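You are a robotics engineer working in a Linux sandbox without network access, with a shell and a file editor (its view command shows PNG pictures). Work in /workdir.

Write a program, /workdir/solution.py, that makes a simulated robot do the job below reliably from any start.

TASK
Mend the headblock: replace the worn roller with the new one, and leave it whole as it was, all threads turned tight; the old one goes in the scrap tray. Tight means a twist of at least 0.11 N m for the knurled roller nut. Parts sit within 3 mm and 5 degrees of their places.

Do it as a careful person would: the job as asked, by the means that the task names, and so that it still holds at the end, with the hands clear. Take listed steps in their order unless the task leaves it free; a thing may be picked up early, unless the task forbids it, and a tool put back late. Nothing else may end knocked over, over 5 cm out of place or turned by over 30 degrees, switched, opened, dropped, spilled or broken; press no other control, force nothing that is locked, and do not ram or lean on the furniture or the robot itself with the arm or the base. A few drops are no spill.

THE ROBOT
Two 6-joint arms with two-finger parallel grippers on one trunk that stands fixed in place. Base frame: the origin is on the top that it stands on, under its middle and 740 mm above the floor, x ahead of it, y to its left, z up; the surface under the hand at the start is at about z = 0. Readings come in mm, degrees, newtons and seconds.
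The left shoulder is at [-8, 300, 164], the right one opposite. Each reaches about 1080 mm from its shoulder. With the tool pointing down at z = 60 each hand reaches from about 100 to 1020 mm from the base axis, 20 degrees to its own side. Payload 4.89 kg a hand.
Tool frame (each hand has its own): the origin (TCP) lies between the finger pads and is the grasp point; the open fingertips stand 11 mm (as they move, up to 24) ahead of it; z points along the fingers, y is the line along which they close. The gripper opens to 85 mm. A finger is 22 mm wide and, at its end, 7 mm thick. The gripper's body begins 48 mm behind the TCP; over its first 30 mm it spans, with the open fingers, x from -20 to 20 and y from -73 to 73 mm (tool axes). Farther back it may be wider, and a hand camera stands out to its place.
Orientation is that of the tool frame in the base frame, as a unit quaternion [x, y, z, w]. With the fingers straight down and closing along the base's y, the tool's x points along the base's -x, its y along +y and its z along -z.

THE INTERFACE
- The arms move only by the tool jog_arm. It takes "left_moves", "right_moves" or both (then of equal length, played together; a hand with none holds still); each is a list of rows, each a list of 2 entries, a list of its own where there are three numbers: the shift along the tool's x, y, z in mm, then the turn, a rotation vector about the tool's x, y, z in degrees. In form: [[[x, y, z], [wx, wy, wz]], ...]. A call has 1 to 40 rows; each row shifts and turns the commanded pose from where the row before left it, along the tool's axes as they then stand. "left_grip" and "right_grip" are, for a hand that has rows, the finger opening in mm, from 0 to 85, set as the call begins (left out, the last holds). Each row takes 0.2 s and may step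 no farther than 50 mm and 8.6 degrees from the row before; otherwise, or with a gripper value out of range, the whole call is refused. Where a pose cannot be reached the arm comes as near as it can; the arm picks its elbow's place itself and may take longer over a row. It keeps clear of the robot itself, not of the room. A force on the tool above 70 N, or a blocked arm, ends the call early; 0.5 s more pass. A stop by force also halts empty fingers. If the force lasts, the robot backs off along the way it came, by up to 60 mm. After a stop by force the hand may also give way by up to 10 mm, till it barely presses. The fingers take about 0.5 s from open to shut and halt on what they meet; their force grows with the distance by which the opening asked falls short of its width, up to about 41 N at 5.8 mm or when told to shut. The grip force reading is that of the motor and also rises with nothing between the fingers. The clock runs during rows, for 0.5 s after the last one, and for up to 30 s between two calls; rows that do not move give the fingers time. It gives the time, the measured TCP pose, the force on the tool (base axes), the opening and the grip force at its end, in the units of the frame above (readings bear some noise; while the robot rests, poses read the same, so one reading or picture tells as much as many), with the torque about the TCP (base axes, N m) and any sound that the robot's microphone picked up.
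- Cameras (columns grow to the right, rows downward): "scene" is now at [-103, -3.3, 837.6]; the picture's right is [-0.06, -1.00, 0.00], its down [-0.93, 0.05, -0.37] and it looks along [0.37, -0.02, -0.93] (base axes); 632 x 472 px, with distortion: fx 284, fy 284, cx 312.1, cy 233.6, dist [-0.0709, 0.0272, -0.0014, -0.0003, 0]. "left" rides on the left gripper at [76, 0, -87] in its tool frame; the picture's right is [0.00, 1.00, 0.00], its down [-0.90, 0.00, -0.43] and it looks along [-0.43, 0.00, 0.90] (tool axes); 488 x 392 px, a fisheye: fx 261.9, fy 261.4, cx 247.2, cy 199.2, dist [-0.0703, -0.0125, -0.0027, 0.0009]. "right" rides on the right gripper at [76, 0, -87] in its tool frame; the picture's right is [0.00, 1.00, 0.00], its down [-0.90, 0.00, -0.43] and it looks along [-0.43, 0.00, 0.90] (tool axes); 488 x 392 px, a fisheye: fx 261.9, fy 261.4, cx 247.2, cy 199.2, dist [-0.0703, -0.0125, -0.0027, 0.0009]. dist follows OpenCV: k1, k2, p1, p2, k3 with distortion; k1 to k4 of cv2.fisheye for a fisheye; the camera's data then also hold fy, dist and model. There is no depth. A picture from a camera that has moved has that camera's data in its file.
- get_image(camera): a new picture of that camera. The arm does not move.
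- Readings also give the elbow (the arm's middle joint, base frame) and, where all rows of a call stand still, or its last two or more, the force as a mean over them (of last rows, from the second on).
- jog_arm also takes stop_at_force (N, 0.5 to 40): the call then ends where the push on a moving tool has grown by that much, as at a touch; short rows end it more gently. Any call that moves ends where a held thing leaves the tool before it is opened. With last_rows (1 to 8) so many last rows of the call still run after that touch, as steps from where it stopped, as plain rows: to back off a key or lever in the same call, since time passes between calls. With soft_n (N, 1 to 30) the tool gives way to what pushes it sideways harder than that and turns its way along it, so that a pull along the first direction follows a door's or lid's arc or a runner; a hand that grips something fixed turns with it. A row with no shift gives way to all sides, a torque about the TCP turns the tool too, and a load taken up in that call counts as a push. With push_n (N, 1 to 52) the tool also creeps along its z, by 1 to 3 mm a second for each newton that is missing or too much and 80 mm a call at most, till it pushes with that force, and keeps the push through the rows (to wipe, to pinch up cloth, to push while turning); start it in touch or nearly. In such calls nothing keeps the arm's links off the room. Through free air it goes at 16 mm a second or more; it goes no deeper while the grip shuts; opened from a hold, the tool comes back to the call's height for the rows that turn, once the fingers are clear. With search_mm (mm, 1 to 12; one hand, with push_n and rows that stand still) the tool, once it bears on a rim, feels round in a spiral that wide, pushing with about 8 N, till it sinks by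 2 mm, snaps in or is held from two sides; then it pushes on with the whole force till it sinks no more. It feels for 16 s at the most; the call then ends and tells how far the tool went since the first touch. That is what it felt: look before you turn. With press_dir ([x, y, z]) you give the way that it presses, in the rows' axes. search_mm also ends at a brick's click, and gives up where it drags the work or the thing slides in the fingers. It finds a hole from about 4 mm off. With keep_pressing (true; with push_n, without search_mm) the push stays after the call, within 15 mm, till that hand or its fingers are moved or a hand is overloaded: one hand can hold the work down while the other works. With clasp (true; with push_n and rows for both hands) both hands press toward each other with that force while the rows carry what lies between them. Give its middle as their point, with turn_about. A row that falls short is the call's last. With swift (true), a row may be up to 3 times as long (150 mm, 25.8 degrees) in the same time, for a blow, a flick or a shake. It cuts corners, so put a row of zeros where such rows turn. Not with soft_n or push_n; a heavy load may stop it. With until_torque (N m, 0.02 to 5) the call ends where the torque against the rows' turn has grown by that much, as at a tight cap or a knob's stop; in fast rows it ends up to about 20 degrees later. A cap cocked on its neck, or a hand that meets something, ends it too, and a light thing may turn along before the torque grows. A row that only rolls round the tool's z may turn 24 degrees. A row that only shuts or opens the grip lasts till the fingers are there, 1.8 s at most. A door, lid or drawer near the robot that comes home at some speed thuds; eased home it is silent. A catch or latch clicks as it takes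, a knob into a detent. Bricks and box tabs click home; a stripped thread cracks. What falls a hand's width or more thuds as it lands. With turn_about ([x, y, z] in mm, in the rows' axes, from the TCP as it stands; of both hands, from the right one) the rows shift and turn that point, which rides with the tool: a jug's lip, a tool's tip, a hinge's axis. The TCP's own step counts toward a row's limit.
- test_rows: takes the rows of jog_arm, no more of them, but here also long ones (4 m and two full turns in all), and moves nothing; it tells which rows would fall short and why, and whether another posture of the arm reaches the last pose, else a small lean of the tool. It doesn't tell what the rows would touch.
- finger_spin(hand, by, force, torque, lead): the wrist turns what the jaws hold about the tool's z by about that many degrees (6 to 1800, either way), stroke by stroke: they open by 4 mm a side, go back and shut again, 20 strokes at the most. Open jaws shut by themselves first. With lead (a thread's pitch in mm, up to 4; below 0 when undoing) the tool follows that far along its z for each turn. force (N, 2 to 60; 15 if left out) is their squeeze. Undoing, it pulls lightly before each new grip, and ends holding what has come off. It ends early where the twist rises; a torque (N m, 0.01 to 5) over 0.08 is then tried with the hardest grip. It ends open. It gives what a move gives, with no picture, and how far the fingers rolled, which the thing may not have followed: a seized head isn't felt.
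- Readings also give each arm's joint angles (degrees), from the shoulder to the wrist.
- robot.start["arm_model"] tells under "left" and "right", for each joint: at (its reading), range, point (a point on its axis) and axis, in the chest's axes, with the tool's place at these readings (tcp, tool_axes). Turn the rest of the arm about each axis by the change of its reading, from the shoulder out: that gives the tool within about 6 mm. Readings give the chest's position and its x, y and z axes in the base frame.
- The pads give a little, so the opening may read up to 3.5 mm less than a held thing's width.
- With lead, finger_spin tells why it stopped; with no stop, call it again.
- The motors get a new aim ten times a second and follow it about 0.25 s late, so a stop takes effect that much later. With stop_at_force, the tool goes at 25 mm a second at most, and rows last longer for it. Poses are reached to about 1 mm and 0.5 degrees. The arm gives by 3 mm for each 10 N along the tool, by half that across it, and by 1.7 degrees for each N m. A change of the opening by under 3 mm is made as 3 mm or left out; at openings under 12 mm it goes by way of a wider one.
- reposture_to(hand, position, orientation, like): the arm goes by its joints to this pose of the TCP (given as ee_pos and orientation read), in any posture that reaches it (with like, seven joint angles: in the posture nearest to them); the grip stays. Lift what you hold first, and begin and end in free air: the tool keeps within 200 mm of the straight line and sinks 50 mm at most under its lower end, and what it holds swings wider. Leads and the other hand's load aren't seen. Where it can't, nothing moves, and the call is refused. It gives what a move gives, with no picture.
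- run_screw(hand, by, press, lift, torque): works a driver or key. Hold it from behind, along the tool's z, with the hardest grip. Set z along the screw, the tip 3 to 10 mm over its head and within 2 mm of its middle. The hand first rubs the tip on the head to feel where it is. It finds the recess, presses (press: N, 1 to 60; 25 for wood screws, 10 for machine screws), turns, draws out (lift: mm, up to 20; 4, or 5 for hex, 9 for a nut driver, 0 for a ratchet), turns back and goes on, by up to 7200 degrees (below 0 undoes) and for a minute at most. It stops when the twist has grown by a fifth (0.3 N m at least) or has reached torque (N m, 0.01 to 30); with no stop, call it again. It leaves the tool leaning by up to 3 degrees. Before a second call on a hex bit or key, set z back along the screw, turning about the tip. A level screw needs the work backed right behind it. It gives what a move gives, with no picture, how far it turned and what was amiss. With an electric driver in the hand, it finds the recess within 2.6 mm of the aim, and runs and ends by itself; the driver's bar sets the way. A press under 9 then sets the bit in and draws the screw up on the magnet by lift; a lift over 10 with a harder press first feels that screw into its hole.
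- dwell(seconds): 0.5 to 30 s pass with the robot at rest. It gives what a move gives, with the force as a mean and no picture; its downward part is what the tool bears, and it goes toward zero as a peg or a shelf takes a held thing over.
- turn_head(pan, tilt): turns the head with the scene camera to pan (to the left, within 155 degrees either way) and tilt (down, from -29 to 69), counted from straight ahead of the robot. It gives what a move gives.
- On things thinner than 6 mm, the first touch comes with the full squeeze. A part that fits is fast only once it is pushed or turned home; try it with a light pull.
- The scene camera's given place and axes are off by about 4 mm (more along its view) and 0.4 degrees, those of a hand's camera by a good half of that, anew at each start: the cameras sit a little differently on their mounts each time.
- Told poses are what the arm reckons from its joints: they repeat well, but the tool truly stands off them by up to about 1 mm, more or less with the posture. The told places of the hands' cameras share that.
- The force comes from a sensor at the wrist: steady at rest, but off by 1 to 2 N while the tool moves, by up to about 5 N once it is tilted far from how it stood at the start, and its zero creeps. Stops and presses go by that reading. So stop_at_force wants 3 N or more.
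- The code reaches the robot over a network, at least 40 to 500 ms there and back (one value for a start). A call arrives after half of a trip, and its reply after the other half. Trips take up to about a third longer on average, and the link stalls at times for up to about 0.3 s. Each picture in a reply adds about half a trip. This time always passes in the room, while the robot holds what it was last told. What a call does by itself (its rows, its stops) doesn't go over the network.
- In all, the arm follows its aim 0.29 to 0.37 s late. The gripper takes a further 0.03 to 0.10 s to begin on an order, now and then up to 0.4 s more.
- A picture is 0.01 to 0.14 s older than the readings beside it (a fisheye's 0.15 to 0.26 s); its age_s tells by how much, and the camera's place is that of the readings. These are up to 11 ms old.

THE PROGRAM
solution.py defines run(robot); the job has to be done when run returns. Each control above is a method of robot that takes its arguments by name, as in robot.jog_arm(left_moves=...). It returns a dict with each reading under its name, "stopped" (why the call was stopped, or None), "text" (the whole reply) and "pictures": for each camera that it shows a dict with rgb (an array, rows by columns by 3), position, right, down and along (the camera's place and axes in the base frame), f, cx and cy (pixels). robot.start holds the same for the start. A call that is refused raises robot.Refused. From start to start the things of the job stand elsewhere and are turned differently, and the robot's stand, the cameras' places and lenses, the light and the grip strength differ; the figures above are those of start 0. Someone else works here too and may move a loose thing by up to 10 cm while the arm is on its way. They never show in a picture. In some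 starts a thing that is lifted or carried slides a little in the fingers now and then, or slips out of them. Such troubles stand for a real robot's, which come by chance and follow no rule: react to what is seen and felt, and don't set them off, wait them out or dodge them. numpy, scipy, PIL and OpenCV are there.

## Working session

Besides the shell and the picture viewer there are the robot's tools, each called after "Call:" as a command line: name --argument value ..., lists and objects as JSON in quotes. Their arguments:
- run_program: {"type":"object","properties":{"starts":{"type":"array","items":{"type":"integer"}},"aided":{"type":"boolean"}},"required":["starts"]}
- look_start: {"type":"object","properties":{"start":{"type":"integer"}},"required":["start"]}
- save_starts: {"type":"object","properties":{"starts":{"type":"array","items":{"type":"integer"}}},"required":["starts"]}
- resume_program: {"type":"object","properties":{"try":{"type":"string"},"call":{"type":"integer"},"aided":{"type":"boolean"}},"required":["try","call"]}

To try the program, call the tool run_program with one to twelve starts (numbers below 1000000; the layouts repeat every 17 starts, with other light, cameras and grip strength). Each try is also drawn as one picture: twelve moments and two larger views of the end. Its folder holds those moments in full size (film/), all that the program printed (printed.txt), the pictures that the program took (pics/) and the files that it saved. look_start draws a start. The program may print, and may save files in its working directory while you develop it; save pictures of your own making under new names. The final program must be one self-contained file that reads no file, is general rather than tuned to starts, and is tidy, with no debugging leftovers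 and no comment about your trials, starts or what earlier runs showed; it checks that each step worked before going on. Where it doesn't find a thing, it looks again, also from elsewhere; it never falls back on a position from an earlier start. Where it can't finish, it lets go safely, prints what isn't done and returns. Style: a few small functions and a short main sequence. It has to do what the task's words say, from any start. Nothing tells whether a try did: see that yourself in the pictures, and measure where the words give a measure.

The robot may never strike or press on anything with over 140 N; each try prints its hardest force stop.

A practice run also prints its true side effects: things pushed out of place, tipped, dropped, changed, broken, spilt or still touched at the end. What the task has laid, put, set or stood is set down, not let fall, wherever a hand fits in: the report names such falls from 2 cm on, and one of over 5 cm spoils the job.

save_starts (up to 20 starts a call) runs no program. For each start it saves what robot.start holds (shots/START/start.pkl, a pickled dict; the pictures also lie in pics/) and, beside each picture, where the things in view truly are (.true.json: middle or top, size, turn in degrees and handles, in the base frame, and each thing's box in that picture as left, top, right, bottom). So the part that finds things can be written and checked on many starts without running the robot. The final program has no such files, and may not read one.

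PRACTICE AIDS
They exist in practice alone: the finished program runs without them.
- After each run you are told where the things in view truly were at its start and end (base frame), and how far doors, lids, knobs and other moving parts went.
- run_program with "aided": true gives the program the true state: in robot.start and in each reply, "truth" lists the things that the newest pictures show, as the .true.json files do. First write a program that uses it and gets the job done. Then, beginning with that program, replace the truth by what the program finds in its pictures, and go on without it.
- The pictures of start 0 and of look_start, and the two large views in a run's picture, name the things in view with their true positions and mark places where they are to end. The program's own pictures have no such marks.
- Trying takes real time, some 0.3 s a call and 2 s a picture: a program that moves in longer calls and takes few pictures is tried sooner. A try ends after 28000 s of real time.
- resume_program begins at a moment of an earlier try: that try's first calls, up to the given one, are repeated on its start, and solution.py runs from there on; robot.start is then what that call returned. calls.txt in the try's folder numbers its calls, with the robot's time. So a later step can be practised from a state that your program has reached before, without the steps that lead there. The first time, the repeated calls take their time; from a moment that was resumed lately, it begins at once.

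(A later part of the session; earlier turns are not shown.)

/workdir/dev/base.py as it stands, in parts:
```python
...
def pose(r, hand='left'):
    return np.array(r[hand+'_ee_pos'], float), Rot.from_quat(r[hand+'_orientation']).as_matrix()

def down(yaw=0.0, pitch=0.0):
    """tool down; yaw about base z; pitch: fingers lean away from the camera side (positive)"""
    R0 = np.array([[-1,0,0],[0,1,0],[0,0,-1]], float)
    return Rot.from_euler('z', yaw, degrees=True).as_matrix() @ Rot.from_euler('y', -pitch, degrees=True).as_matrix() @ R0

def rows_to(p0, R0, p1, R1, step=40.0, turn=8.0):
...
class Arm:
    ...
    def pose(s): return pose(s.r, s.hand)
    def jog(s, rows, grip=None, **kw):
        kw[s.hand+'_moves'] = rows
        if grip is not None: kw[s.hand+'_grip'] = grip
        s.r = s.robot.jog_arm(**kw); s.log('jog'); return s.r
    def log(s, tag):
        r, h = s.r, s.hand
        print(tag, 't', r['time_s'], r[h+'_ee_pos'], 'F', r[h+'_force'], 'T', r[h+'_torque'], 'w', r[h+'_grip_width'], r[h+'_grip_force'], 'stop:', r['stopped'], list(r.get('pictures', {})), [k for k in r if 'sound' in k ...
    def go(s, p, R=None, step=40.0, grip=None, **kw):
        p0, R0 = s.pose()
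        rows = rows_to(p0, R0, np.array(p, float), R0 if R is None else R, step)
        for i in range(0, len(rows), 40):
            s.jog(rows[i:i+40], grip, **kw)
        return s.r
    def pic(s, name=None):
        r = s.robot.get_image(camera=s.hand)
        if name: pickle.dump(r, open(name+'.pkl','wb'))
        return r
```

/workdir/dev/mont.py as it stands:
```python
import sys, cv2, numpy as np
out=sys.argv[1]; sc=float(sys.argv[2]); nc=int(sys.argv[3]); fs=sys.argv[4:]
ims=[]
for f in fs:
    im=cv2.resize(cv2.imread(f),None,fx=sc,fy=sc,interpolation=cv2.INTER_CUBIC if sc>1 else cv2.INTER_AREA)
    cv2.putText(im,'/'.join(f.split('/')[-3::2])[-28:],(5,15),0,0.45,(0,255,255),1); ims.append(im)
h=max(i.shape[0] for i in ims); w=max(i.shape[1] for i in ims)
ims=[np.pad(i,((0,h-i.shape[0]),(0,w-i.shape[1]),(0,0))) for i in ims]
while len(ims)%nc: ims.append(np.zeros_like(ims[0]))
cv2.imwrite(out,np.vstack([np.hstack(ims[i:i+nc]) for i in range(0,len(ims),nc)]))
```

Call:
run_program --starts '[1]' --aided true

```text
start 1: the program ran to its end; ended at 45 s after 34 calls; force stops 0; side effects: none; picture: runs/003_start1/film.png
truly, at the start (base frame, mm): new roller middle [165.0, 58.0, 23.0], turned -92.0 degrees; head cover middle [213.0, -170.0, 95.0], turned -90.0 degrees; worn roller middle [203.0, -208.0, 46.0], turned -90.0 degrees; scrap tray top [215.0, 245.0, 19.0], turned -90.0 degrees; crew t-shirt middle [509.0, 40.0, 11.0], its own corners (two of the hem, then the upper outer ends) [[389.0, 16.0, 11.0], [389.0, 83.0, 8.0], [480.0, 112.0, 9.0], [477.0, -33.0, 11.0]], the middle of its top edge [385.0, 39.0, 7.0], 26% lying open; headblock leaflet middle [493.0, -324.0, 133.0], turned -95.0 degrees; headblock middle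 [215.0, -170.0, 56.0], turned -90.0 degrees
truly, at the end (base frame, mm): new roller middle [165.0, 58.0, 23.0], turned -92.0 degrees; roller spacer middle [203.0, -208.0, 59.0], turned -90.0 degrees; knurled roller nut middle [203.0, -208.0, 70.0], turned -90.0 degrees; head cover middle [340.0, 100.0, 8.0], turned -90.0 degrees; worn roller middle [203.0, -208.0, 46.0], turned -90.0 degrees; scrap tray top [215.0, 245.0, 19.0], turned -90.0 degrees; headblock middle [215.0, -170.0, 56.0], turned -90.0 degrees; headblock board middle [215.0, 0.0, 8.0], turned -90.0 degrees; headblock leaflet middle [493.0, -324.0, 133.0], turned -95.0 degrees; crew t-shirt middle [509.0, 40.0, 11.0], its own corners (two of the hem, then the upper outer ends) [[389.0, 16.0, 11.0], [389.0, 83.0, 8.0], [480.0, 112.0, 9.0], [477.0, -33.0, 11.0]], the middle of its top edge [385.0, 39.0, 7.0], 26% lying open; scrap tray middle [215.0, 245.0, 28.0], turned -90.0 degrees
.4] F [0.4, 0.4, -1.3] T [-0.07, 0.05, 0.0] w 54.0 31.0 stop: None [] []
jog t 21.5 [214.0, -169.5, 147.5] F [3.0, 2.8, -5.8] T [0.47, -0.08, 0.13] w 54.0 31.0 stop: None [] []
jog t 24.4 [339.7, 98.7, 145.9] F [0.7, -0.2, -1.1] T [0.01, 0.07, -0.03] w 54.0 30.0 stop: None [] []
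jog t 25.8 [340.8, 99.4, 49.7] F [0.0, 0.1, 0.2] T [-0.01, -0.01, 0.01] w 54.0 30.8 stop: None [] []
jog t 28.4 [340.6, 99.7, 31.5] F [0.6, -0.1, -0.2] T [-0.06, 0.07, 0.02] w 54.0 30.7 stop: stopped in row 9 (left hand): the force on the tool changed by as much as was asked; the commanded pose now lies on the row's line, as far along as the tool got [] []
time_s: 28.4
left_ee_pos: [340.6, 99.7, 31.5]
left_orientation: [0.706, 0.708, -0.001, -0.001]
left_force: [0.6, -0.1, -0.2]
left_torque: [-0.06, 0.07, 0.02]
left_grip_width: 54.0
left_grip_force: 30.7
left_joint angles: [30.5, 8.8, 0.0, 133.6, 142.3, 90.0, -59.3]
left_elbow: [112.1, 381.1, 584.1]
right_ee_pos: [286.0, -379.5, 276.0]
right_orientation: [0.0, 1.0, 0.0, 0.002]
right_force: [-0.2, -0.3, 0.0]
right_torque: [0.04, -0.03, 0.01]
right_grip_width: 85.2
right_grip_force: 0.1
right_joint angles: [-25.6, -45.4, 0.0, 127.3, 82.0, 89.9, -25.6]
right_elbow: [-209.9, -283.0, 462.1]
left joints allow a turn about the tool's z of: [110.0, -230.0]
chest position: [0.1, 0.1, 163.8]
chest axes: [[1.0, 0.0, 0.0], [0.0, 1.0, 0.0], [0.0, 0.0, 1.0]]
head pan, tilt: [11.4, 68.9]
stopped in row 9 (left hand): the force on the tool changed by as much as was asked; the commanded pose now lies on the row's line, as far along as the tool got
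jog t 29.7 [340.6, 99.7, 31.4] F [0.9, 0.2, 0.2] T [-0.03, 0.11, 0.0] w 66.5 0.0 stop: None [] []
jog t 31.2 [339.5, 100.6, 150.5] F [0.3, -0.2, -0.5] T [0.03, 0.01, -0.01] w 66.5 0.0 stop: None [] []
jog t 34.9 [214.6, -170.9, 168.8] F [1.4, 0.3, -0.1] T [-0.06, 0.2, 0.0] w 66.5 0.0 stop: None [] []
jog t 36.6 [207.8, -192.0, 140.4] F [0.8, 0.3, 0.4] T [-0.05, 0.12, 0.01] w 50.4 0.1 stop: None [] []
jog t 38.2 [207.1, -193.1, 139.7] F [0.3, 0.2, 0.2] T [-0.04, 0.03, 0.01] w 50.4 0.0 stop: None [] []
jog t 39.7 [207.1, -193.1, 139.7] F [0.2, 0.1, 0.4] T [-0.03, 0.02, 0.01] w 50.4 0.1 stop: None [] []
jog t 41.1 [215.6, -169.7, 148.8] F [0.6, -0.5, -0.5] T [0.05, 0.07, 0.0] w 50.4 0.1 stop: None [] []
jog t 42.6 [215.3, -179.4, 131.1] F [-0.2, 0.3, 0.4] T [-0.04, -0.01, 0.02] w 50.4 0.0 stop: None [] []
jog t 44.5 [214.7, -170.2, 150.4] F [0.4, 0.2, -0.3] T [-0.04, 0.04, -0.02] w 50.4 0.0 stop: None [] []
```

```bash
cd /workdir; R=runs/003_start1; grep '^jog' $R/printed.txt | head -16 | cut -c1-200; grep -A3 'head pan' $R/printed.txt | head; python3 dev/mont.py v/m0.png 1.3 3 $R/pics/0[0-9][0-9]_left.png
```

```text
jog t 2.6 [299.8, -0.1, 329.9] F [0.7, 0.0, -0.2] T [0.01, 0.1, -0.01] w 85.2 0.0 stop: None [] []
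jog t 5.8 [212.2, -170.6, 160.4] F [0.6, 0.9, -0.2] T [-0.16, 0.07, 0.0] w 75.1 0.0 stop: None [] []
jog t 9.2 [213.0, -169.1, 108.0] F [0.0, -0.2, 0.2] T [0.03, -0.02, 0.01] w 75.1 0.0 stop: None [] []
jog t 11.1 [213.2, -169.0, 108.5] F [0.1, -0.1, -0.2] T [-0.02, 0.0, 0.0] w 54.0 31.1 stop: None [] []
jog t 12.6 [213.0, -169.2, 110.2] F [0.3, 0.0, -1.4] T [0.0, 0.04, 0.01] w 54.0 30.4 stop: None [] []
jog t 13.7 [213.1, -169.1, 112.1] F [0.0, 0.6, -0.6] T [-0.08, -0.01, 0.01] w 54.0 30.8 stop: None [] []
jog t 14.7 [212.9, -169.2, 114.8] F [-0.3, -0.2, -1.1] T [0.02, -0.05, -0.01] w 54.0 30.8 stop: None [] []
jog t 15.8 [212.9, -169.0, 116.3] F [0.7, 0.5, -1.2] T [-0.07, 0.1, -0.02] w 54.0 30.7 stop: None [] []
jog t 16.8 [213.0, -169.0, 118.2] F [0.3, 0.2, -1.6] T [-0.03, 0.04, -0.02] w 54.0 30.0 stop: None [] []
jog t 17.9 [213.2, -169.0, 120.5] F [0.6, 0.2, -1.4] T [-0.02, 0.07, -0.02] w 54.0 30.2 stop: None [] []
jog t 18.9 [213.0, -169.3, 122.6] F [0.4, -0.2, -1.6] T [0.01, 0.05, -0.01] w 54.0 30.4 stop: None [] []
jog t 20.0 [213.1, -169.2, 124.4] F [0.4, 0.4, -1.3] T [-0.07, 0.05, 0.0] w 54.0 31.0 stop: None [] []
jog t 21.5 [214.0, -169.5, 147.5] F [3.0, 2.8, -5.8] T [0.47, -0.08, 0.13] w 54.0 31.0 stop: None [] []
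jog t 24.4 [339.7, 98.7, 145.9] F [0.7, -0.2, -1.1] T [0.01, 0.07, -0.03] w 54.0 30.0 stop: None [] []
jog t 25.8 [340.8, 99.4, 49.7] F [0.0, 0.1, 0.2] T [-0.01, -0.01, 0.01] w 54.0 30.8 stop: None [] []
jog t 28.4 [340.6, 99.7, 31.5] F [0.6, -0.1, -0.2] T [-0.06, 0.07, 0.02] w 54.0 30.7 stop: stopped in row 9 (left hand): the force on the tool changed by as much as was asked; the commanded pose now l
head pan, tilt: [11.4, 68.9]
heard: pop
jog t 12.6 [213.0, -169.2, 110.2] F [0.3, 0.0, -1.4] T [0.0, 0.04, 0.01] w 54.0 30.4 stop: None [] []
jog t 13.7 [213.1, -169.1, 112.1] F [0.0, 0.6, -0.6] T [-0.08, -0.01, 0.01] w 54.0 30.8 stop: None [] []
--
head pan, tilt: [11.4, 68.9]
stopped in row 9 (left hand): the force on the tool changed by as much as was asked; the commanded pose now lies on the row's line, as far along as the tool got
jog t 29.7 [340.6, 99.7, 31.4] F [0.9, 0.2, 0.2] T [-0.03, 0.11, 0.0] w 66.5 0.0 stop: None [] []
jog t 31.2 [339.5, 100.6, 150.5] F [0.3, -0.2, -0.5] T [0.03, 0.01, -0.01] w 66.5 0.0 stop: None [] []
```

View /workdir/v/m0.png

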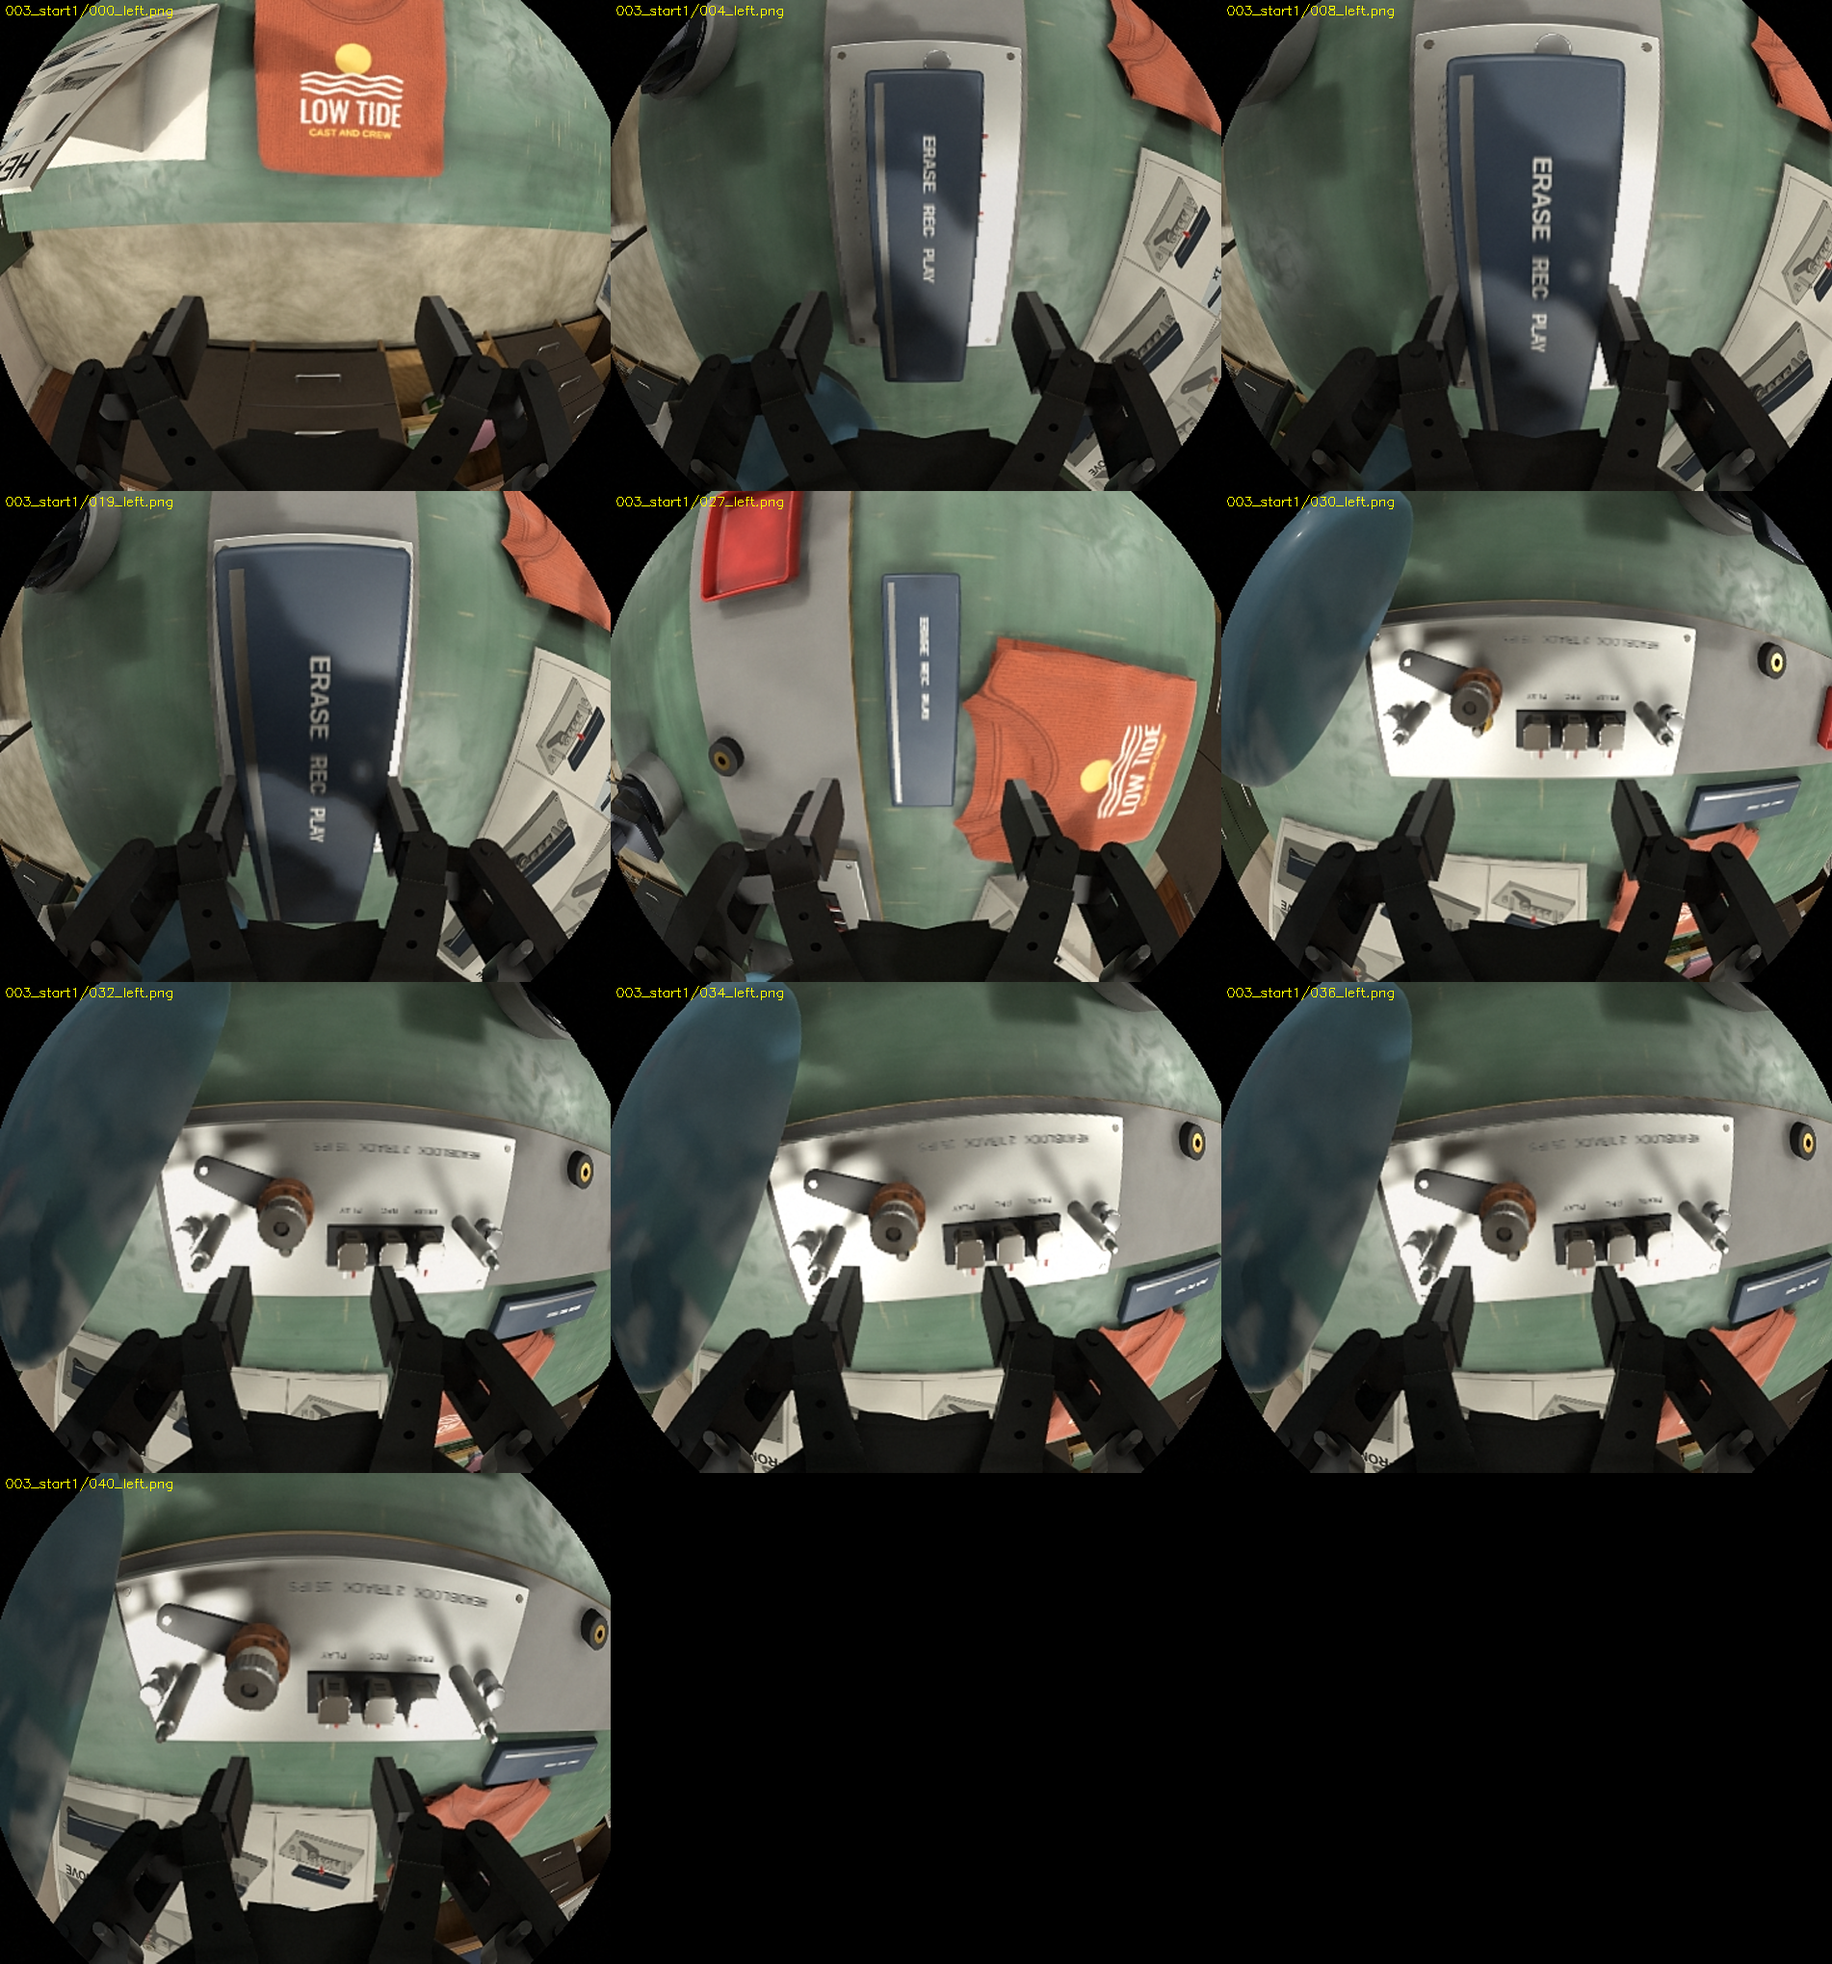

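```bash
cd /workdir; cat >> dev/base.py <<'EOF'
Z=[[0,0,0],[0,0,0]]
def park_right(robot, r):
    b = Arm(robot, 'right'); b.r = r
    p, R = b.pose()
    base = np.array([60.,-420.])
    d = p[:2]-base; a0 = np.arctan2(d[1], d[0]); r0 = np.hypot(*d)
    a1, r1 = np.radians(62), 292.
    way = [np.r_[p[:2], 450.]]
    for s in np.linspace(0.2,1,5):
        a = a0+(a1-a0)*s; rr = r0+(r1-r0)*s
        way.append(np.r_[base+rr*np.array([np.cos(a), np.sin(a)]), 450+200*min(1,s*1.3)])
    rows = []
    for q in way:
        rows += rows_to(p, R, q, R, 45); p = q
    b.jog(rows)
    print(b.r['right_joint angles'])
    return b.r
EOF
cat > dev/e3.py <<'EOF'
def run(robot):
    a = Arm(robot)
    a.go([276,30,300], down(0))
    a.r = park_right(robot, a.r)
    a.pic('a0'); robot.get_image(camera='scene')
    a.go([213,-170,160], down(-90), grip=75)
    a.go([213,-170,109], down(-90), step=10, stop_at_force=8)
    a.jog([Z], grip=0)
    a.go([213,-170,130], down(-90), step=4); print(a.r['text'].split('\n')[-1])
    a.go([340,100,130], down(-90))
    a.go([340,100,50], down(-90))
    a.go([340,100,10], down(-90), step=3, stop_at_force=4)
    a.jog([Z], grip=66)
    a.go([340,100,150], down(-90))
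    a.go([203,-208,130], down(-90), grip=45); a.pic('a1')
    a.go([203,-208,90], down(-90), step=5, stop_at_force=5); a.pic('a2')
    for i in range(3):
        a.r = robot.finger_spin(hand='left', by=-720, force=25, lead=-1.25); a.log('spin'); print(a.r['text']); print(a.r.keys()); a.pic('b%d'%i)
        if a.r['left_grip_force'] > 5: break
EOF
cat dev/base.py dev/e3.py > solution.py
```

```text
(no output)
```

Call:
run_program --starts '[1]' --aided true

```text
start 1: the program ran to its end; ended at 217 s after 23 calls; force stops 0; side effects: hb nut is still touched; picture: runs/004_start1/film.png
truly, at the start (base frame, mm): new roller middle [165.0, 58.0, 23.0], turned -92.0 degrees; head cover middle [213.0, -170.0, 95.0], turned -90.0 degrees; worn roller middle [203.0, -208.0, 46.0], turned -90.0 degrees; scrap tray top [215.0, 245.0, 19.0], turned -90.0 degrees; crew t-shirt middle [509.0, 40.0, 11.0], its own corners (two of the hem, then the upper outer ends) [[389.0, 16.0, 11.0], [389.0, 83.0, 8.0], [480.0, 112.0, 9.0], [477.0, -33.0, 11.0]], the middle of its top edge [385.0, 39.0, 7.0], 26% lying open; headblock leaflet middle [493.0, -324.0, 133.0], turned -95.0 degrees; headblock middle [215.0, -170.0, 56.0], turned -90.0 degrees
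truly, at the end (base frame, mm): new roller middle [165.0, 58.0, 23.0], turned -92.0 degrees; roller spacer middle [202.0, -208.0, 59.0], turned -90.0 degrees; knurled roller nut middle [202.0, -207.0, 83.0], turned -89.0 degrees; head cover middle [340.0, 100.0, 8.0], turned -90.0 degrees; worn roller middle [202.0, -208.0, 46.0], turned -90.0 degrees; scrap tray top [215.0, 245.0, 19.0], turned -90.0 degrees; headblock middle [215.0, -170.0, 56.0], turned -90.0 degrees; headblock board middle [215.0, 0.0, 8.0], turned -90.0 degrees; headblock leaflet middle [493.0, -324.0, 133.0], turned -95.0 degrees; crew t-shirt middle [509.0, 40.0, 11.0], its own corners (two of the hem, then the upper outer ends) [[389.0, 16.0, 11.0], [389.0, 83.0, 8.0], [480.0, 112.0, 9.0], [477.0, -33.0, 11.0]], the middle of its top edge [385.0, 39.0, 8.0], 26% lying open
left_torque: [0.01, -0.04, -0.01]
left_grip_width: 38.9
left_grip_force: 0.0
left_joint angles: [65.2, 27.4, 0.0, 94.1, 121.5, 90.2, 154.8]
left_elbow: [135.0, 240.1, 541.9]
right_ee_pos: [197.9, -162.8, 649.9]
right_orientation: [0.0, 1.0, 0.002, 0.001]
right_force: [-0.7, -0.4, 0.5]
right_mean force: [-0.6, -0.4, 0.42]
right_torque: [0.07, -0.1, -0.01]
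right_grip_width: 85.2
right_grip_force: 0.0
right_joint angles: [34.4, -11.0, 0.0, 48.6, 37.8, 89.9, 34.4]
right_elbow: [-11.0, -459.9, 581.1]
chest position: [0.1, 0.1, 163.8]
chest axes: [[1.0, 0.0, 0.0], [0.0, 1.0, 0.0], [0.0, 0.0, 1.0]]
head pan, tilt: [11.4, 68.9]
fingers rolled: -720.0
strokes: 5
dict_keys(['stopped', 'text', 'time_s', 'left_ee_pos', 'left_orientation', 'left_force', 'left_mean force', 'left_torque', 'left_grip_width', 'left_grip_force', 'left_joint angles', 'left_elbow', 'right_ee_pos', 'right_orientation', 'right_force', 'right_mean force', 'right_torque', 'right_grip_width', 'right_grip_force', 'right_joint angles', 'right_elbow', 'chest position', 'chest axes', 'head pan, tilt', 'fingers rolled', 'strokes', 'truth', 'pictures'])
spin t 216.7 [202.6, -207.5, 102.2] F [0.5, 0.4, -0.9] T [-0.05, 0.05, -0.01] w 25.9 30.9 stop: it has come off its thread and is still held [] []
time_s: 216.7
left_ee_pos: [202.6, -207.5, 102.2]
left_orientation: [-0.704, 0.71, 0.002, -0.002]
left_force: [0.5, 0.4, -0.9]
left_torque: [-0.05, 0.05, -0.01]
left_grip_width: 25.9
left_grip_force: 30.9
left_joint angles: [65.1, 26.8, 0.0, 93.6, 120.4, 89.7, 154.6]
left_elbow: [133.9, 243.1, 543.1]
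right_ee_pos: [197.9, -162.8, 649.9]
right_orientation: [0.0, 1.0, 0.002, 0.001]
right_force: [-0.7, -0.3, 0.3]
right_torque: [0.05, -0.12, 0.0]
right_grip_width: 85.2
right_grip_force: 0.1
right_joint angles: [34.4, -11.0, 0.0, 48.6, 37.8, 89.9, 34.4]
right_elbow: [-11.0, -459.9, 581.1]
chest position: [0.1, 0.1, 163.8]
chest axes: [[1.0, 0.0, 0.0], [0.0, 1.0, 0.0], [0.0, 0.0, 1.0]]
head pan, tilt: [11.4, 68.9]
fingers rolled: -720.0
strokes: 5
stopped: it has come off its thread and is still held
dict_keys(['stopped', 'text', 'time_s', 'left_ee_pos', 'left_orientation', 'left_force', 'left_torque', 'left_grip_width', 'left_grip_force', 'left_joint angles', 'left_elbow', 'right_ee_pos', 'right_orientation', 'right_force', 'right_torque', 'right_grip_width', 'right_grip_force', 'right_joint angles', 'right_elbow', 'chest position', 'chest axes', 'head pan, tilt', 'fingers rolled', 'strokes', 'truth', 'pictures'])
```

```bash
cd /workdir; R=runs/004_start1; grep -E '^(jog|spin|heard|fingers|strokes|stopped|\[)' $R/printed.txt | cut -c1-200; cat $R/calls.txt | tail -12; python3 dev/mont.py v/m0.png 1.3 3 $(ls $R/pics/*.png | grep -v 000_ | head -6)
```

```text
jog t 2.7 [275.6, 29.5, 300.4] F [0.6, -0.7, -0.6] T [0.11, 0.08, -0.01] w 85.2 0.0 stop: None [] []
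jog t 6.4 [197.8, -162.7, 650.0] F [-0.4, -0.4, 0.2] T [0.06, -0.07, 0.0] w 85.2 0.1 stop: None [] []
[34.6, -10.9, 0.0, 48.6, 37.8, 90.1, 34.6]
jog t 10.6 [212.4, -170.5, 159.7] F [0.5, 0.9, 0.4] T [-0.14, 0.07, 0.01] w 75.1 0.0 stop: None [] []
jog t 13.4 [213.4, -169.2, 108.8] F [0.5, 0.2, 0.7] T [-0.03, 0.06, 0.01] w 75.1 0.1 stop: None [] []
jog t 15.3 [213.3, -169.2, 109.0] F [0.3, 0.6, 0.2] T [-0.13, 0.07, 0.0] w 54.0 30.3 stop: None [] []
jog t 17.4 [213.3, -169.8, 129.7] F [0.7, 0.0, -1.6] T [0.0, 0.1, -0.03] w 54.0 30.5 stop: None [] []
jog t 19.8 [338.8, 100.0, 130.3] F [0.2, -0.1, -1.0] T [0.0, 0.03, 0.0] w 54.0 31.0 stop: None [] []
jog t 21.3 [339.8, 100.4, 49.2] F [1.3, 0.1, -0.2] T [-0.03, 0.17, 0.01] w 54.0 30.9 stop: None [] []
jog t 24.5 [340.0, 100.3, 22.3] F [0.1, 0.2, 0.8] T [-0.05, -0.02, -0.02] w 54.0 30.6 stop: stopped in row 12 (left hand): the force on the tool changed by as much as was asked; the commanded pose now
jog t 25.8 [340.0, 100.2, 22.4] F [0.2, 0.2, 0.2] T [-0.05, 0.02, -0.02] w 66.5 0.0 stop: None [] []
jog t 27.5 [339.6, 100.3, 150.1] F [0.7, 0.0, -1.0] T [0.0, 0.11, 0.01] w 66.5 0.1 stop: None [] []
jog t 30.3 [203.8, -208.6, 130.3] F [0.6, 0.2, -0.6] T [-0.03, 0.09, -0.01] w 45.1 0.1 stop: None [] []
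jog t 33.4 [203.4, -207.6, 89.7] F [0.3, -0.3, 0.4] T [0.05, 0.04, 0.02] w 45.1 0.0 stop: None [] []
spin t 94.3 [202.8, -207.6, 92.5] F [0.8, 0.0, -0.3] T [0.0, 0.11, 0.01] w 38.9 0.1 stop: None [] []
fingers rolled: -720.0
strokes: 6
spin t 156.0 [202.5, -207.7, 94.8] F [-0.2, -0.1, -0.4] T [0.01, -0.04, -0.01] w 38.9 0.0 stop: None [] []
fingers rolled: -720.0
strokes: 5
spin t 216.7 [202.6, -207.5, 102.2] F [0.5, 0.4, -0.9] T [-0.05, 0.05, -0.01] w 25.9 30.9 stop: it has come off its thread and is still held [] []
fingers rolled: -720.0
strokes: 5
stopped: it has come off its thread and is still held
12 25.8 s jog_arm
13 27.5 s jog_arm
14 30.3 s jog_arm
15 30.6 s get_image
16 33.4 s jog_arm
17 33.6 s get_image
18 94.3 s finger_spin
19 94.6 s get_image
20 156.0 s finger_spin
21 156.3 s get_image
22 216.7 s finger_spin
23 216.9 s get_image
```

View /workdir/v/m0.png

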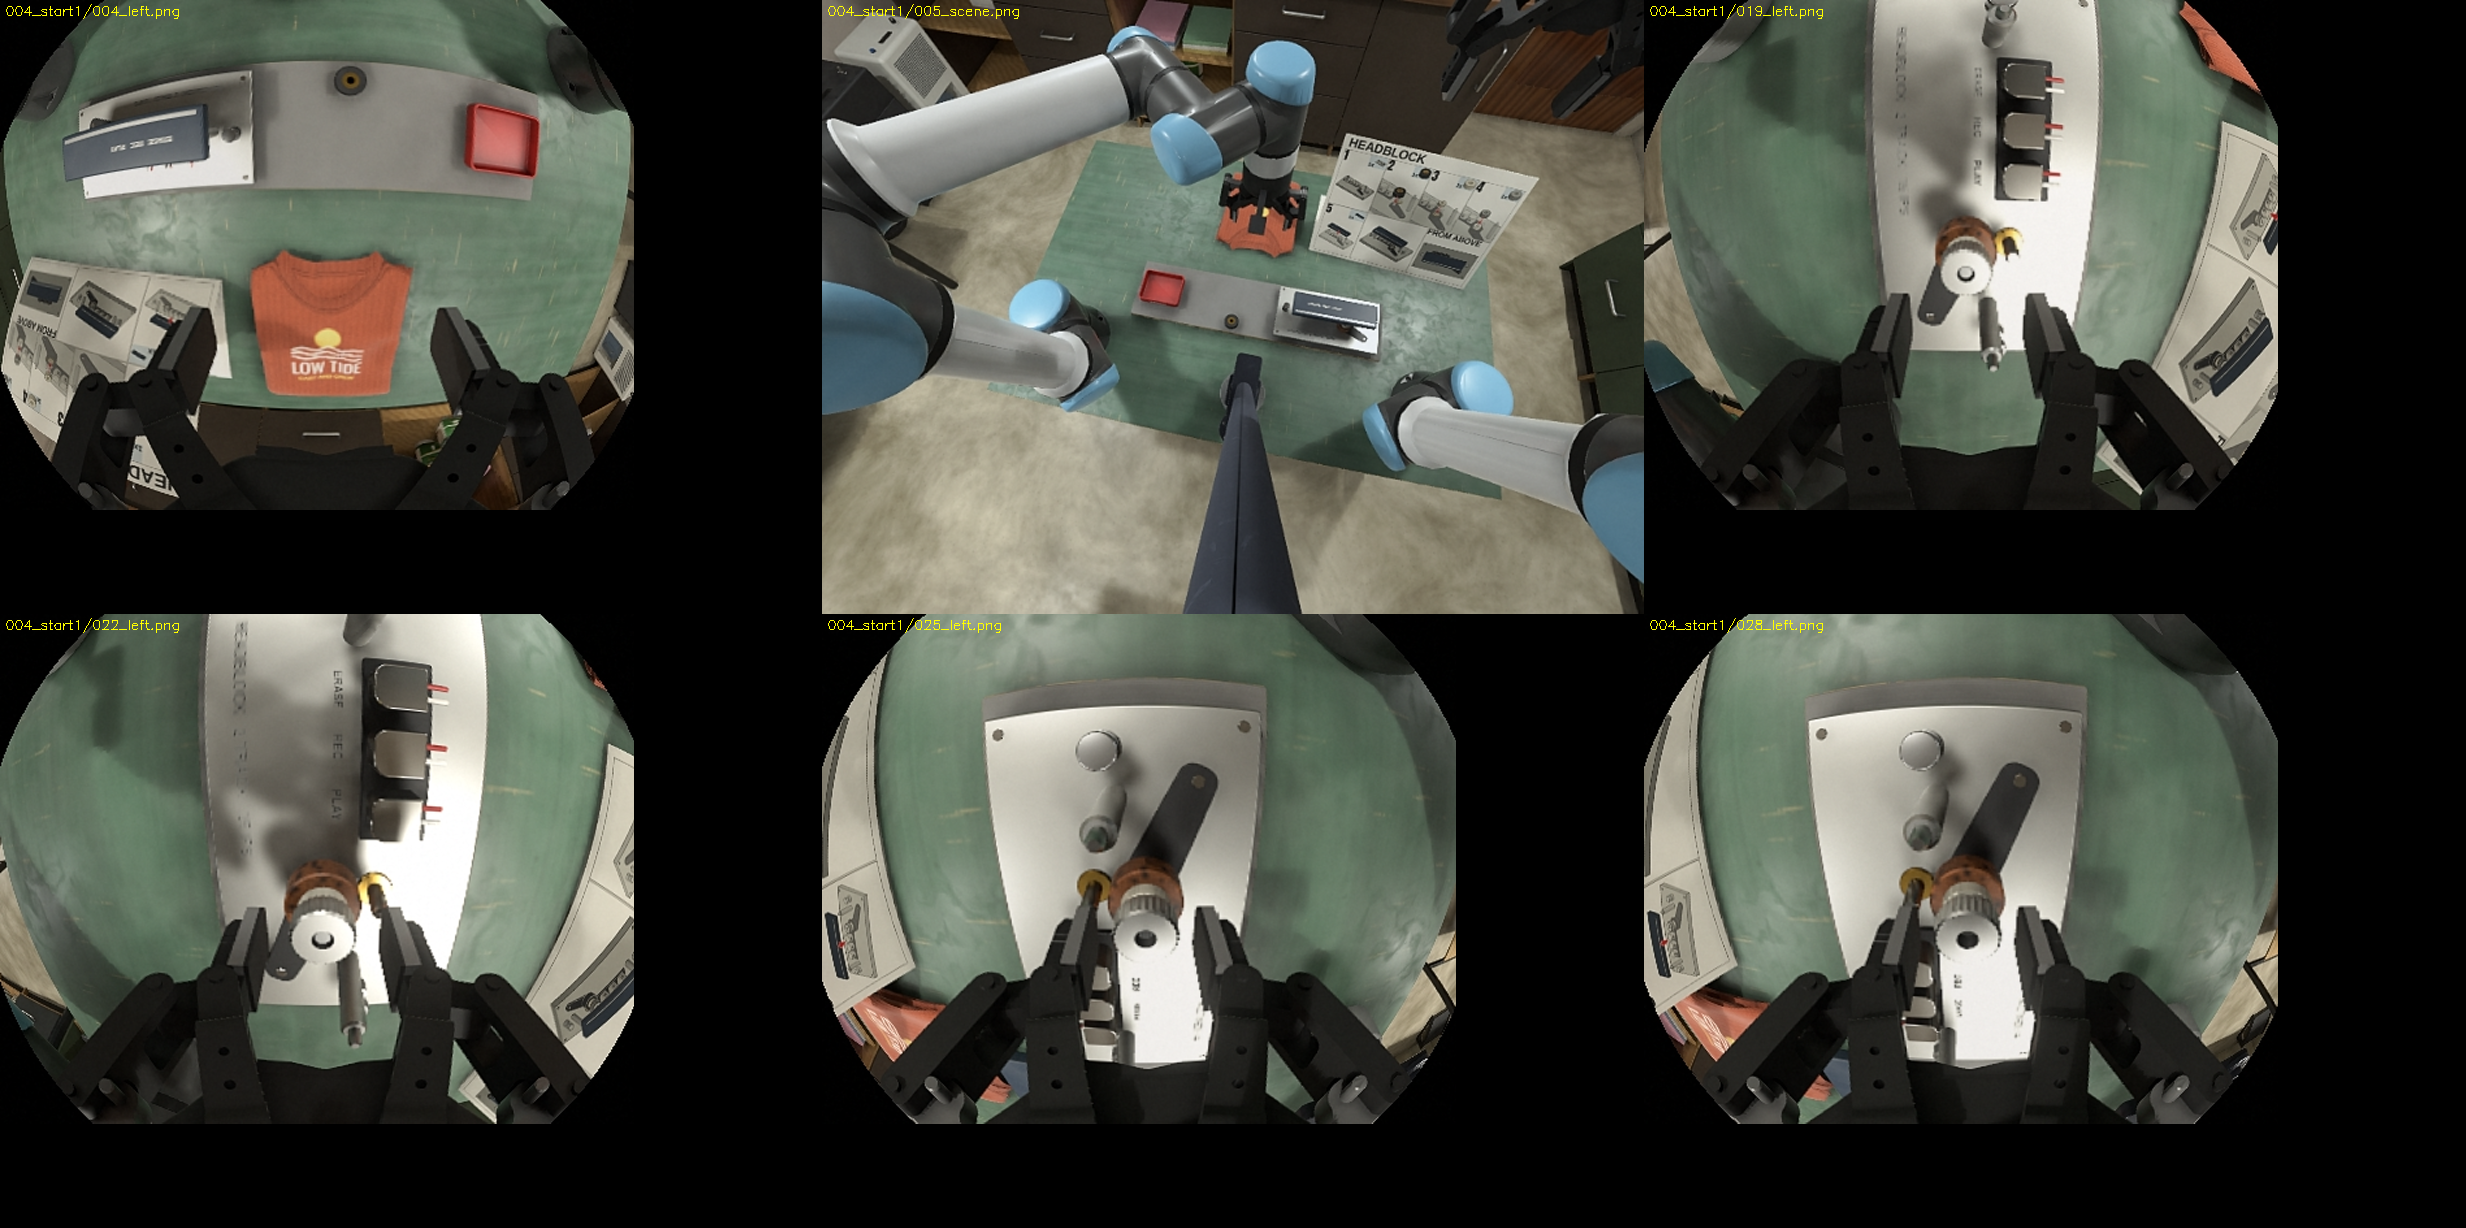

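```bash
cd /workdir; cat > dev/e4.py <<'EOF'
def run(robot):
    a = Arm(robot)
    a.jog([Z]); 
    a.go([203,-208,125], down(90), step=4); a.pic('a0')
    a.go([215,-100,125], down(0)); a.pic('a1')
    a.go([215,0,125], down(0))
    a.go([215,0,50], down(0))
    a.go([215,0,35], down(0), step=1.5, stop_at_force=5)
    a.jog([Z], grip=45); a.pic('a2')
    a.go([215,0,125], down(0)); a.pic('a3')
    a.go([203,-208,125], down(0), grip=36); a.pic('a4')
    a.go([203,-208,80], down(0), step=4, stop_at_force=6); a.pic('a5')
    a.jog([Z], grip=0); a.pic('a6')
    a.go([203,-208,125], down(0), step=4); a.pic('a7')
    a.go([260,0,125], down(0))
    a.go([260,0,50], down(0))
    a.go([260,0,35], down(0), step=1.5, stop_at_force=5)
    a.jog([Z], grip=45)
    a.go([260,0,125], down(0)); a.pic('a8')
    a.go([203,-208,125], down(0), grip=44); a.pic('a9')
    a.go([203,-208,66], down(0), step=4, stop_at_force=6); a.pic('b0')
    a.jog([Z], grip=0)
    a.go([203,-208,125], down(0), step=4); a.pic('b1')
    a.go([215,245,125], down(-90))
    a.go([215,245,60], down(-90))
    a.go([215,245,40], down(-90), step=1.5, stop_at_force=5)
    a.jog([Z], grip=44)
    a.go([215,245,125], down(-90)); a.pic('b2')
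    a.go([203,-208,125], down(0), grip=60); a.pic('b3')
    a.go([203,-208,125], down(-90)); a.pic('b4')
    a.go([203,-208,125], down(0))
    a.go([213,-190,110], down(0,35)); a.pic('b5')
    a.go([215,-170,150], down(0))
EOF
cat dev/base.py dev/e4.py > solution.py
```

```text
(no output)
```

Call:
resume_program --try "004_start1" --call 22 --aided true

```text
start 1: the program ran to its end; ended at 291 s after 47 calls; force stops 0; side effects: none; picture: runs/005_start1/film.png
truly, at the start (base frame, mm): new roller middle [165.0, 58.0, 23.0], turned -92.0 degrees; head cover middle [213.0, -170.0, 95.0], turned -90.0 degrees; worn roller middle [203.0, -208.0, 46.0], turned -90.0 degrees; scrap tray top [215.0, 245.0, 19.0], turned -90.0 degrees; crew t-shirt middle [509.0, 40.0, 11.0], its own corners (two of the hem, then the upper outer ends) [[389.0, 16.0, 11.0], [389.0, 83.0, 8.0], [480.0, 112.0, 9.0], [477.0, -33.0, 11.0]], the middle of its top edge [385.0, 39.0, 7.0], 26% lying open; headblock leaflet middle [493.0, -324.0, 133.0], turned -95.0 degrees; headblock middle [215.0, -170.0, 56.0], turned -90.0 degrees
truly, at the end (base frame, mm): new roller middle [165.0, 58.0, 23.0], turned -92.0 degrees; roller spacer middle [260.0, 25.0, 20.0], turned -89.0 degrees; knurled roller nut middle [217.0, 14.0, 22.0], turned -166.0 degrees; head cover middle [340.0, 100.0, 8.0], turned -90.0 degrees; worn roller middle [215.0, 244.0, 27.0], turned -172.0 degrees; scrap tray top [215.0, 245.0, 19.0], turned -90.0 degrees; headblock middle [221.0, -124.0, 56.0], turned -94.0 degrees; headblock board middle [215.0, 0.0, 8.0], turned -90.0 degrees; headblock leaflet middle [493.0, -324.0, 133.0], turned -95.0 degrees; crew t-shirt middle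 [509.0, 40.0, 11.0], its own corners (two of the hem, then the upper outer ends) [[389.0, 16.0, 11.0], [389.0, 83.0, 8.0], [480.0, 112.0, 9.0], [477.0, -33.0, 11.0]], the middle of its top edge [385.0, 39.0, 8.0], 26% lying open; scrap tray middle [215.0, 245.0, 28.0], turned -90.0 degrees
25.0] F [0.6, 0.4, -0.3] T [-0.05, 0.08, -0.01] w 22.1 30.7 stop: None [] []
jog t 246.1 [261.1, 0.3, 125.1] F [0.2, -0.7, -0.1] T [0.08, 0.02, 0.0] w 21.6 30.7 stop: None [] []
jog t 247.3 [260.1, -0.1, 49.8] F [0.9, 0.2, 0.5] T [-0.02, 0.1, 0.01] w 21.6 31.2 stop: None [] []
jog t 249.9 [260.5, -0.2, 41.1] F [0.7, 0.1, 0.3] T [-0.02, 0.07, 0.02] w 21.6 30.8 stop: stopped in row 9 (left hand): the force on the tool changed by as much as was asked; the commanded pose now lies on the row's line, as far along as the tool got [] []
jog t 251.1 [260.3, -0.2, 41.1] F [0.5, 0.2, -0.2] T [-0.03, 0.06, 0.02] w 44.9 0.0 stop: None [] []
jog t 252.6 [259.6, 0.2, 125.3] F [0.6, -0.2, -0.9] T [0.02, 0.07, 0.0] w 44.9 0.1 stop: None [] []
jog t 255.2 [202.6, -207.5, 124.9] F [0.7, 0.2, -0.3] T [-0.02, 0.09, 0.0] w 44.9 0.0 stop: None [] []
jog t 259.7 [202.1, -208.6, 69.7] F [0.0, -0.3, 0.9] T [-0.02, 0.06, -0.01] w 44.9 0.2 stop: stopped in row 15 (left hand): the force on the tool changed by as much as was asked; the commanded pose now lies on the row's line, as far along as the tool got [] []
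jog t 262.0 [201.7, -208.0, 71.0] F [-3.6, 1.8, 3.1] T [-0.29, -0.08, -0.15] w 34.1 31.0 stop: None [] []
jog t 265.6 [205.0, -207.6, 124.5] F [0.0, -0.2, -0.9] T [0.01, -0.02, 0.0] w 34.1 30.7 stop: None [] []
jog t 269.4 [215.6, 243.9, 125.8] F [0.4, -0.1, -0.3] T [0.01, 0.03, 0.02] w 33.6 30.1 stop: None [] []
jog t 270.6 [215.0, 246.0, 60.6] F [0.9, -0.1, -0.3] T [0.01, 0.12, 0.01] w 33.6 29.6 stop: None [] []
jog t 273.0 [215.9, 245.4, 51.5] F [0.9, 0.0, 1.2] T [-0.01, 0.09, 0.01] w 33.6 29.9 stop: stopped in row 8 (left hand): the force on the tool changed by as much as was asked; the commanded pose now lies on the row's line, as far along as the tool got [] []
jog t 274.3 [215.9, 245.4, 51.4] F [0.6, 0.0, 0.8] T [-0.01, 0.1, 0.01] w 44.9 0.0 stop: None [] []
jog t 275.8 [214.5, 245.1, 125.5] F [0.6, 0.2, -0.5] T [-0.03, 0.08, 0.01] w 44.9 0.1 stop: None [] []
jog t 279.6 [203.7, -208.0, 125.6] F [0.5, 0.6, -0.2] T [-0.09, 0.05, 0.02] w 60.7 0.2 stop: None [] []
jog t 283.3 [203.7, -207.9, 124.2] F [0.4, 0.2, -0.1] T [-0.05, 0.06, 0.01] w 60.7 0.1 stop: None [] []
jog t 286.9 [202.3, -208.0, 126.1] F [0.6, -0.2, -0.2] T [0.03, 0.07, 0.0] w 60.7 0.1 stop: None [] []
jog t 288.8 [213.4, -190.2, 109.3] F [-0.7, -1.0, -0.4] T [0.11, -0.12, 0.1] w 60.7 0.1 stop: None [] []
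jog t 291.1 [214.7, -170.7, 150.6] F [0.0, -0.1, -0.8] T [0.02, -0.02, 0.03] w 60.7 0.1 stop: None [] []
```

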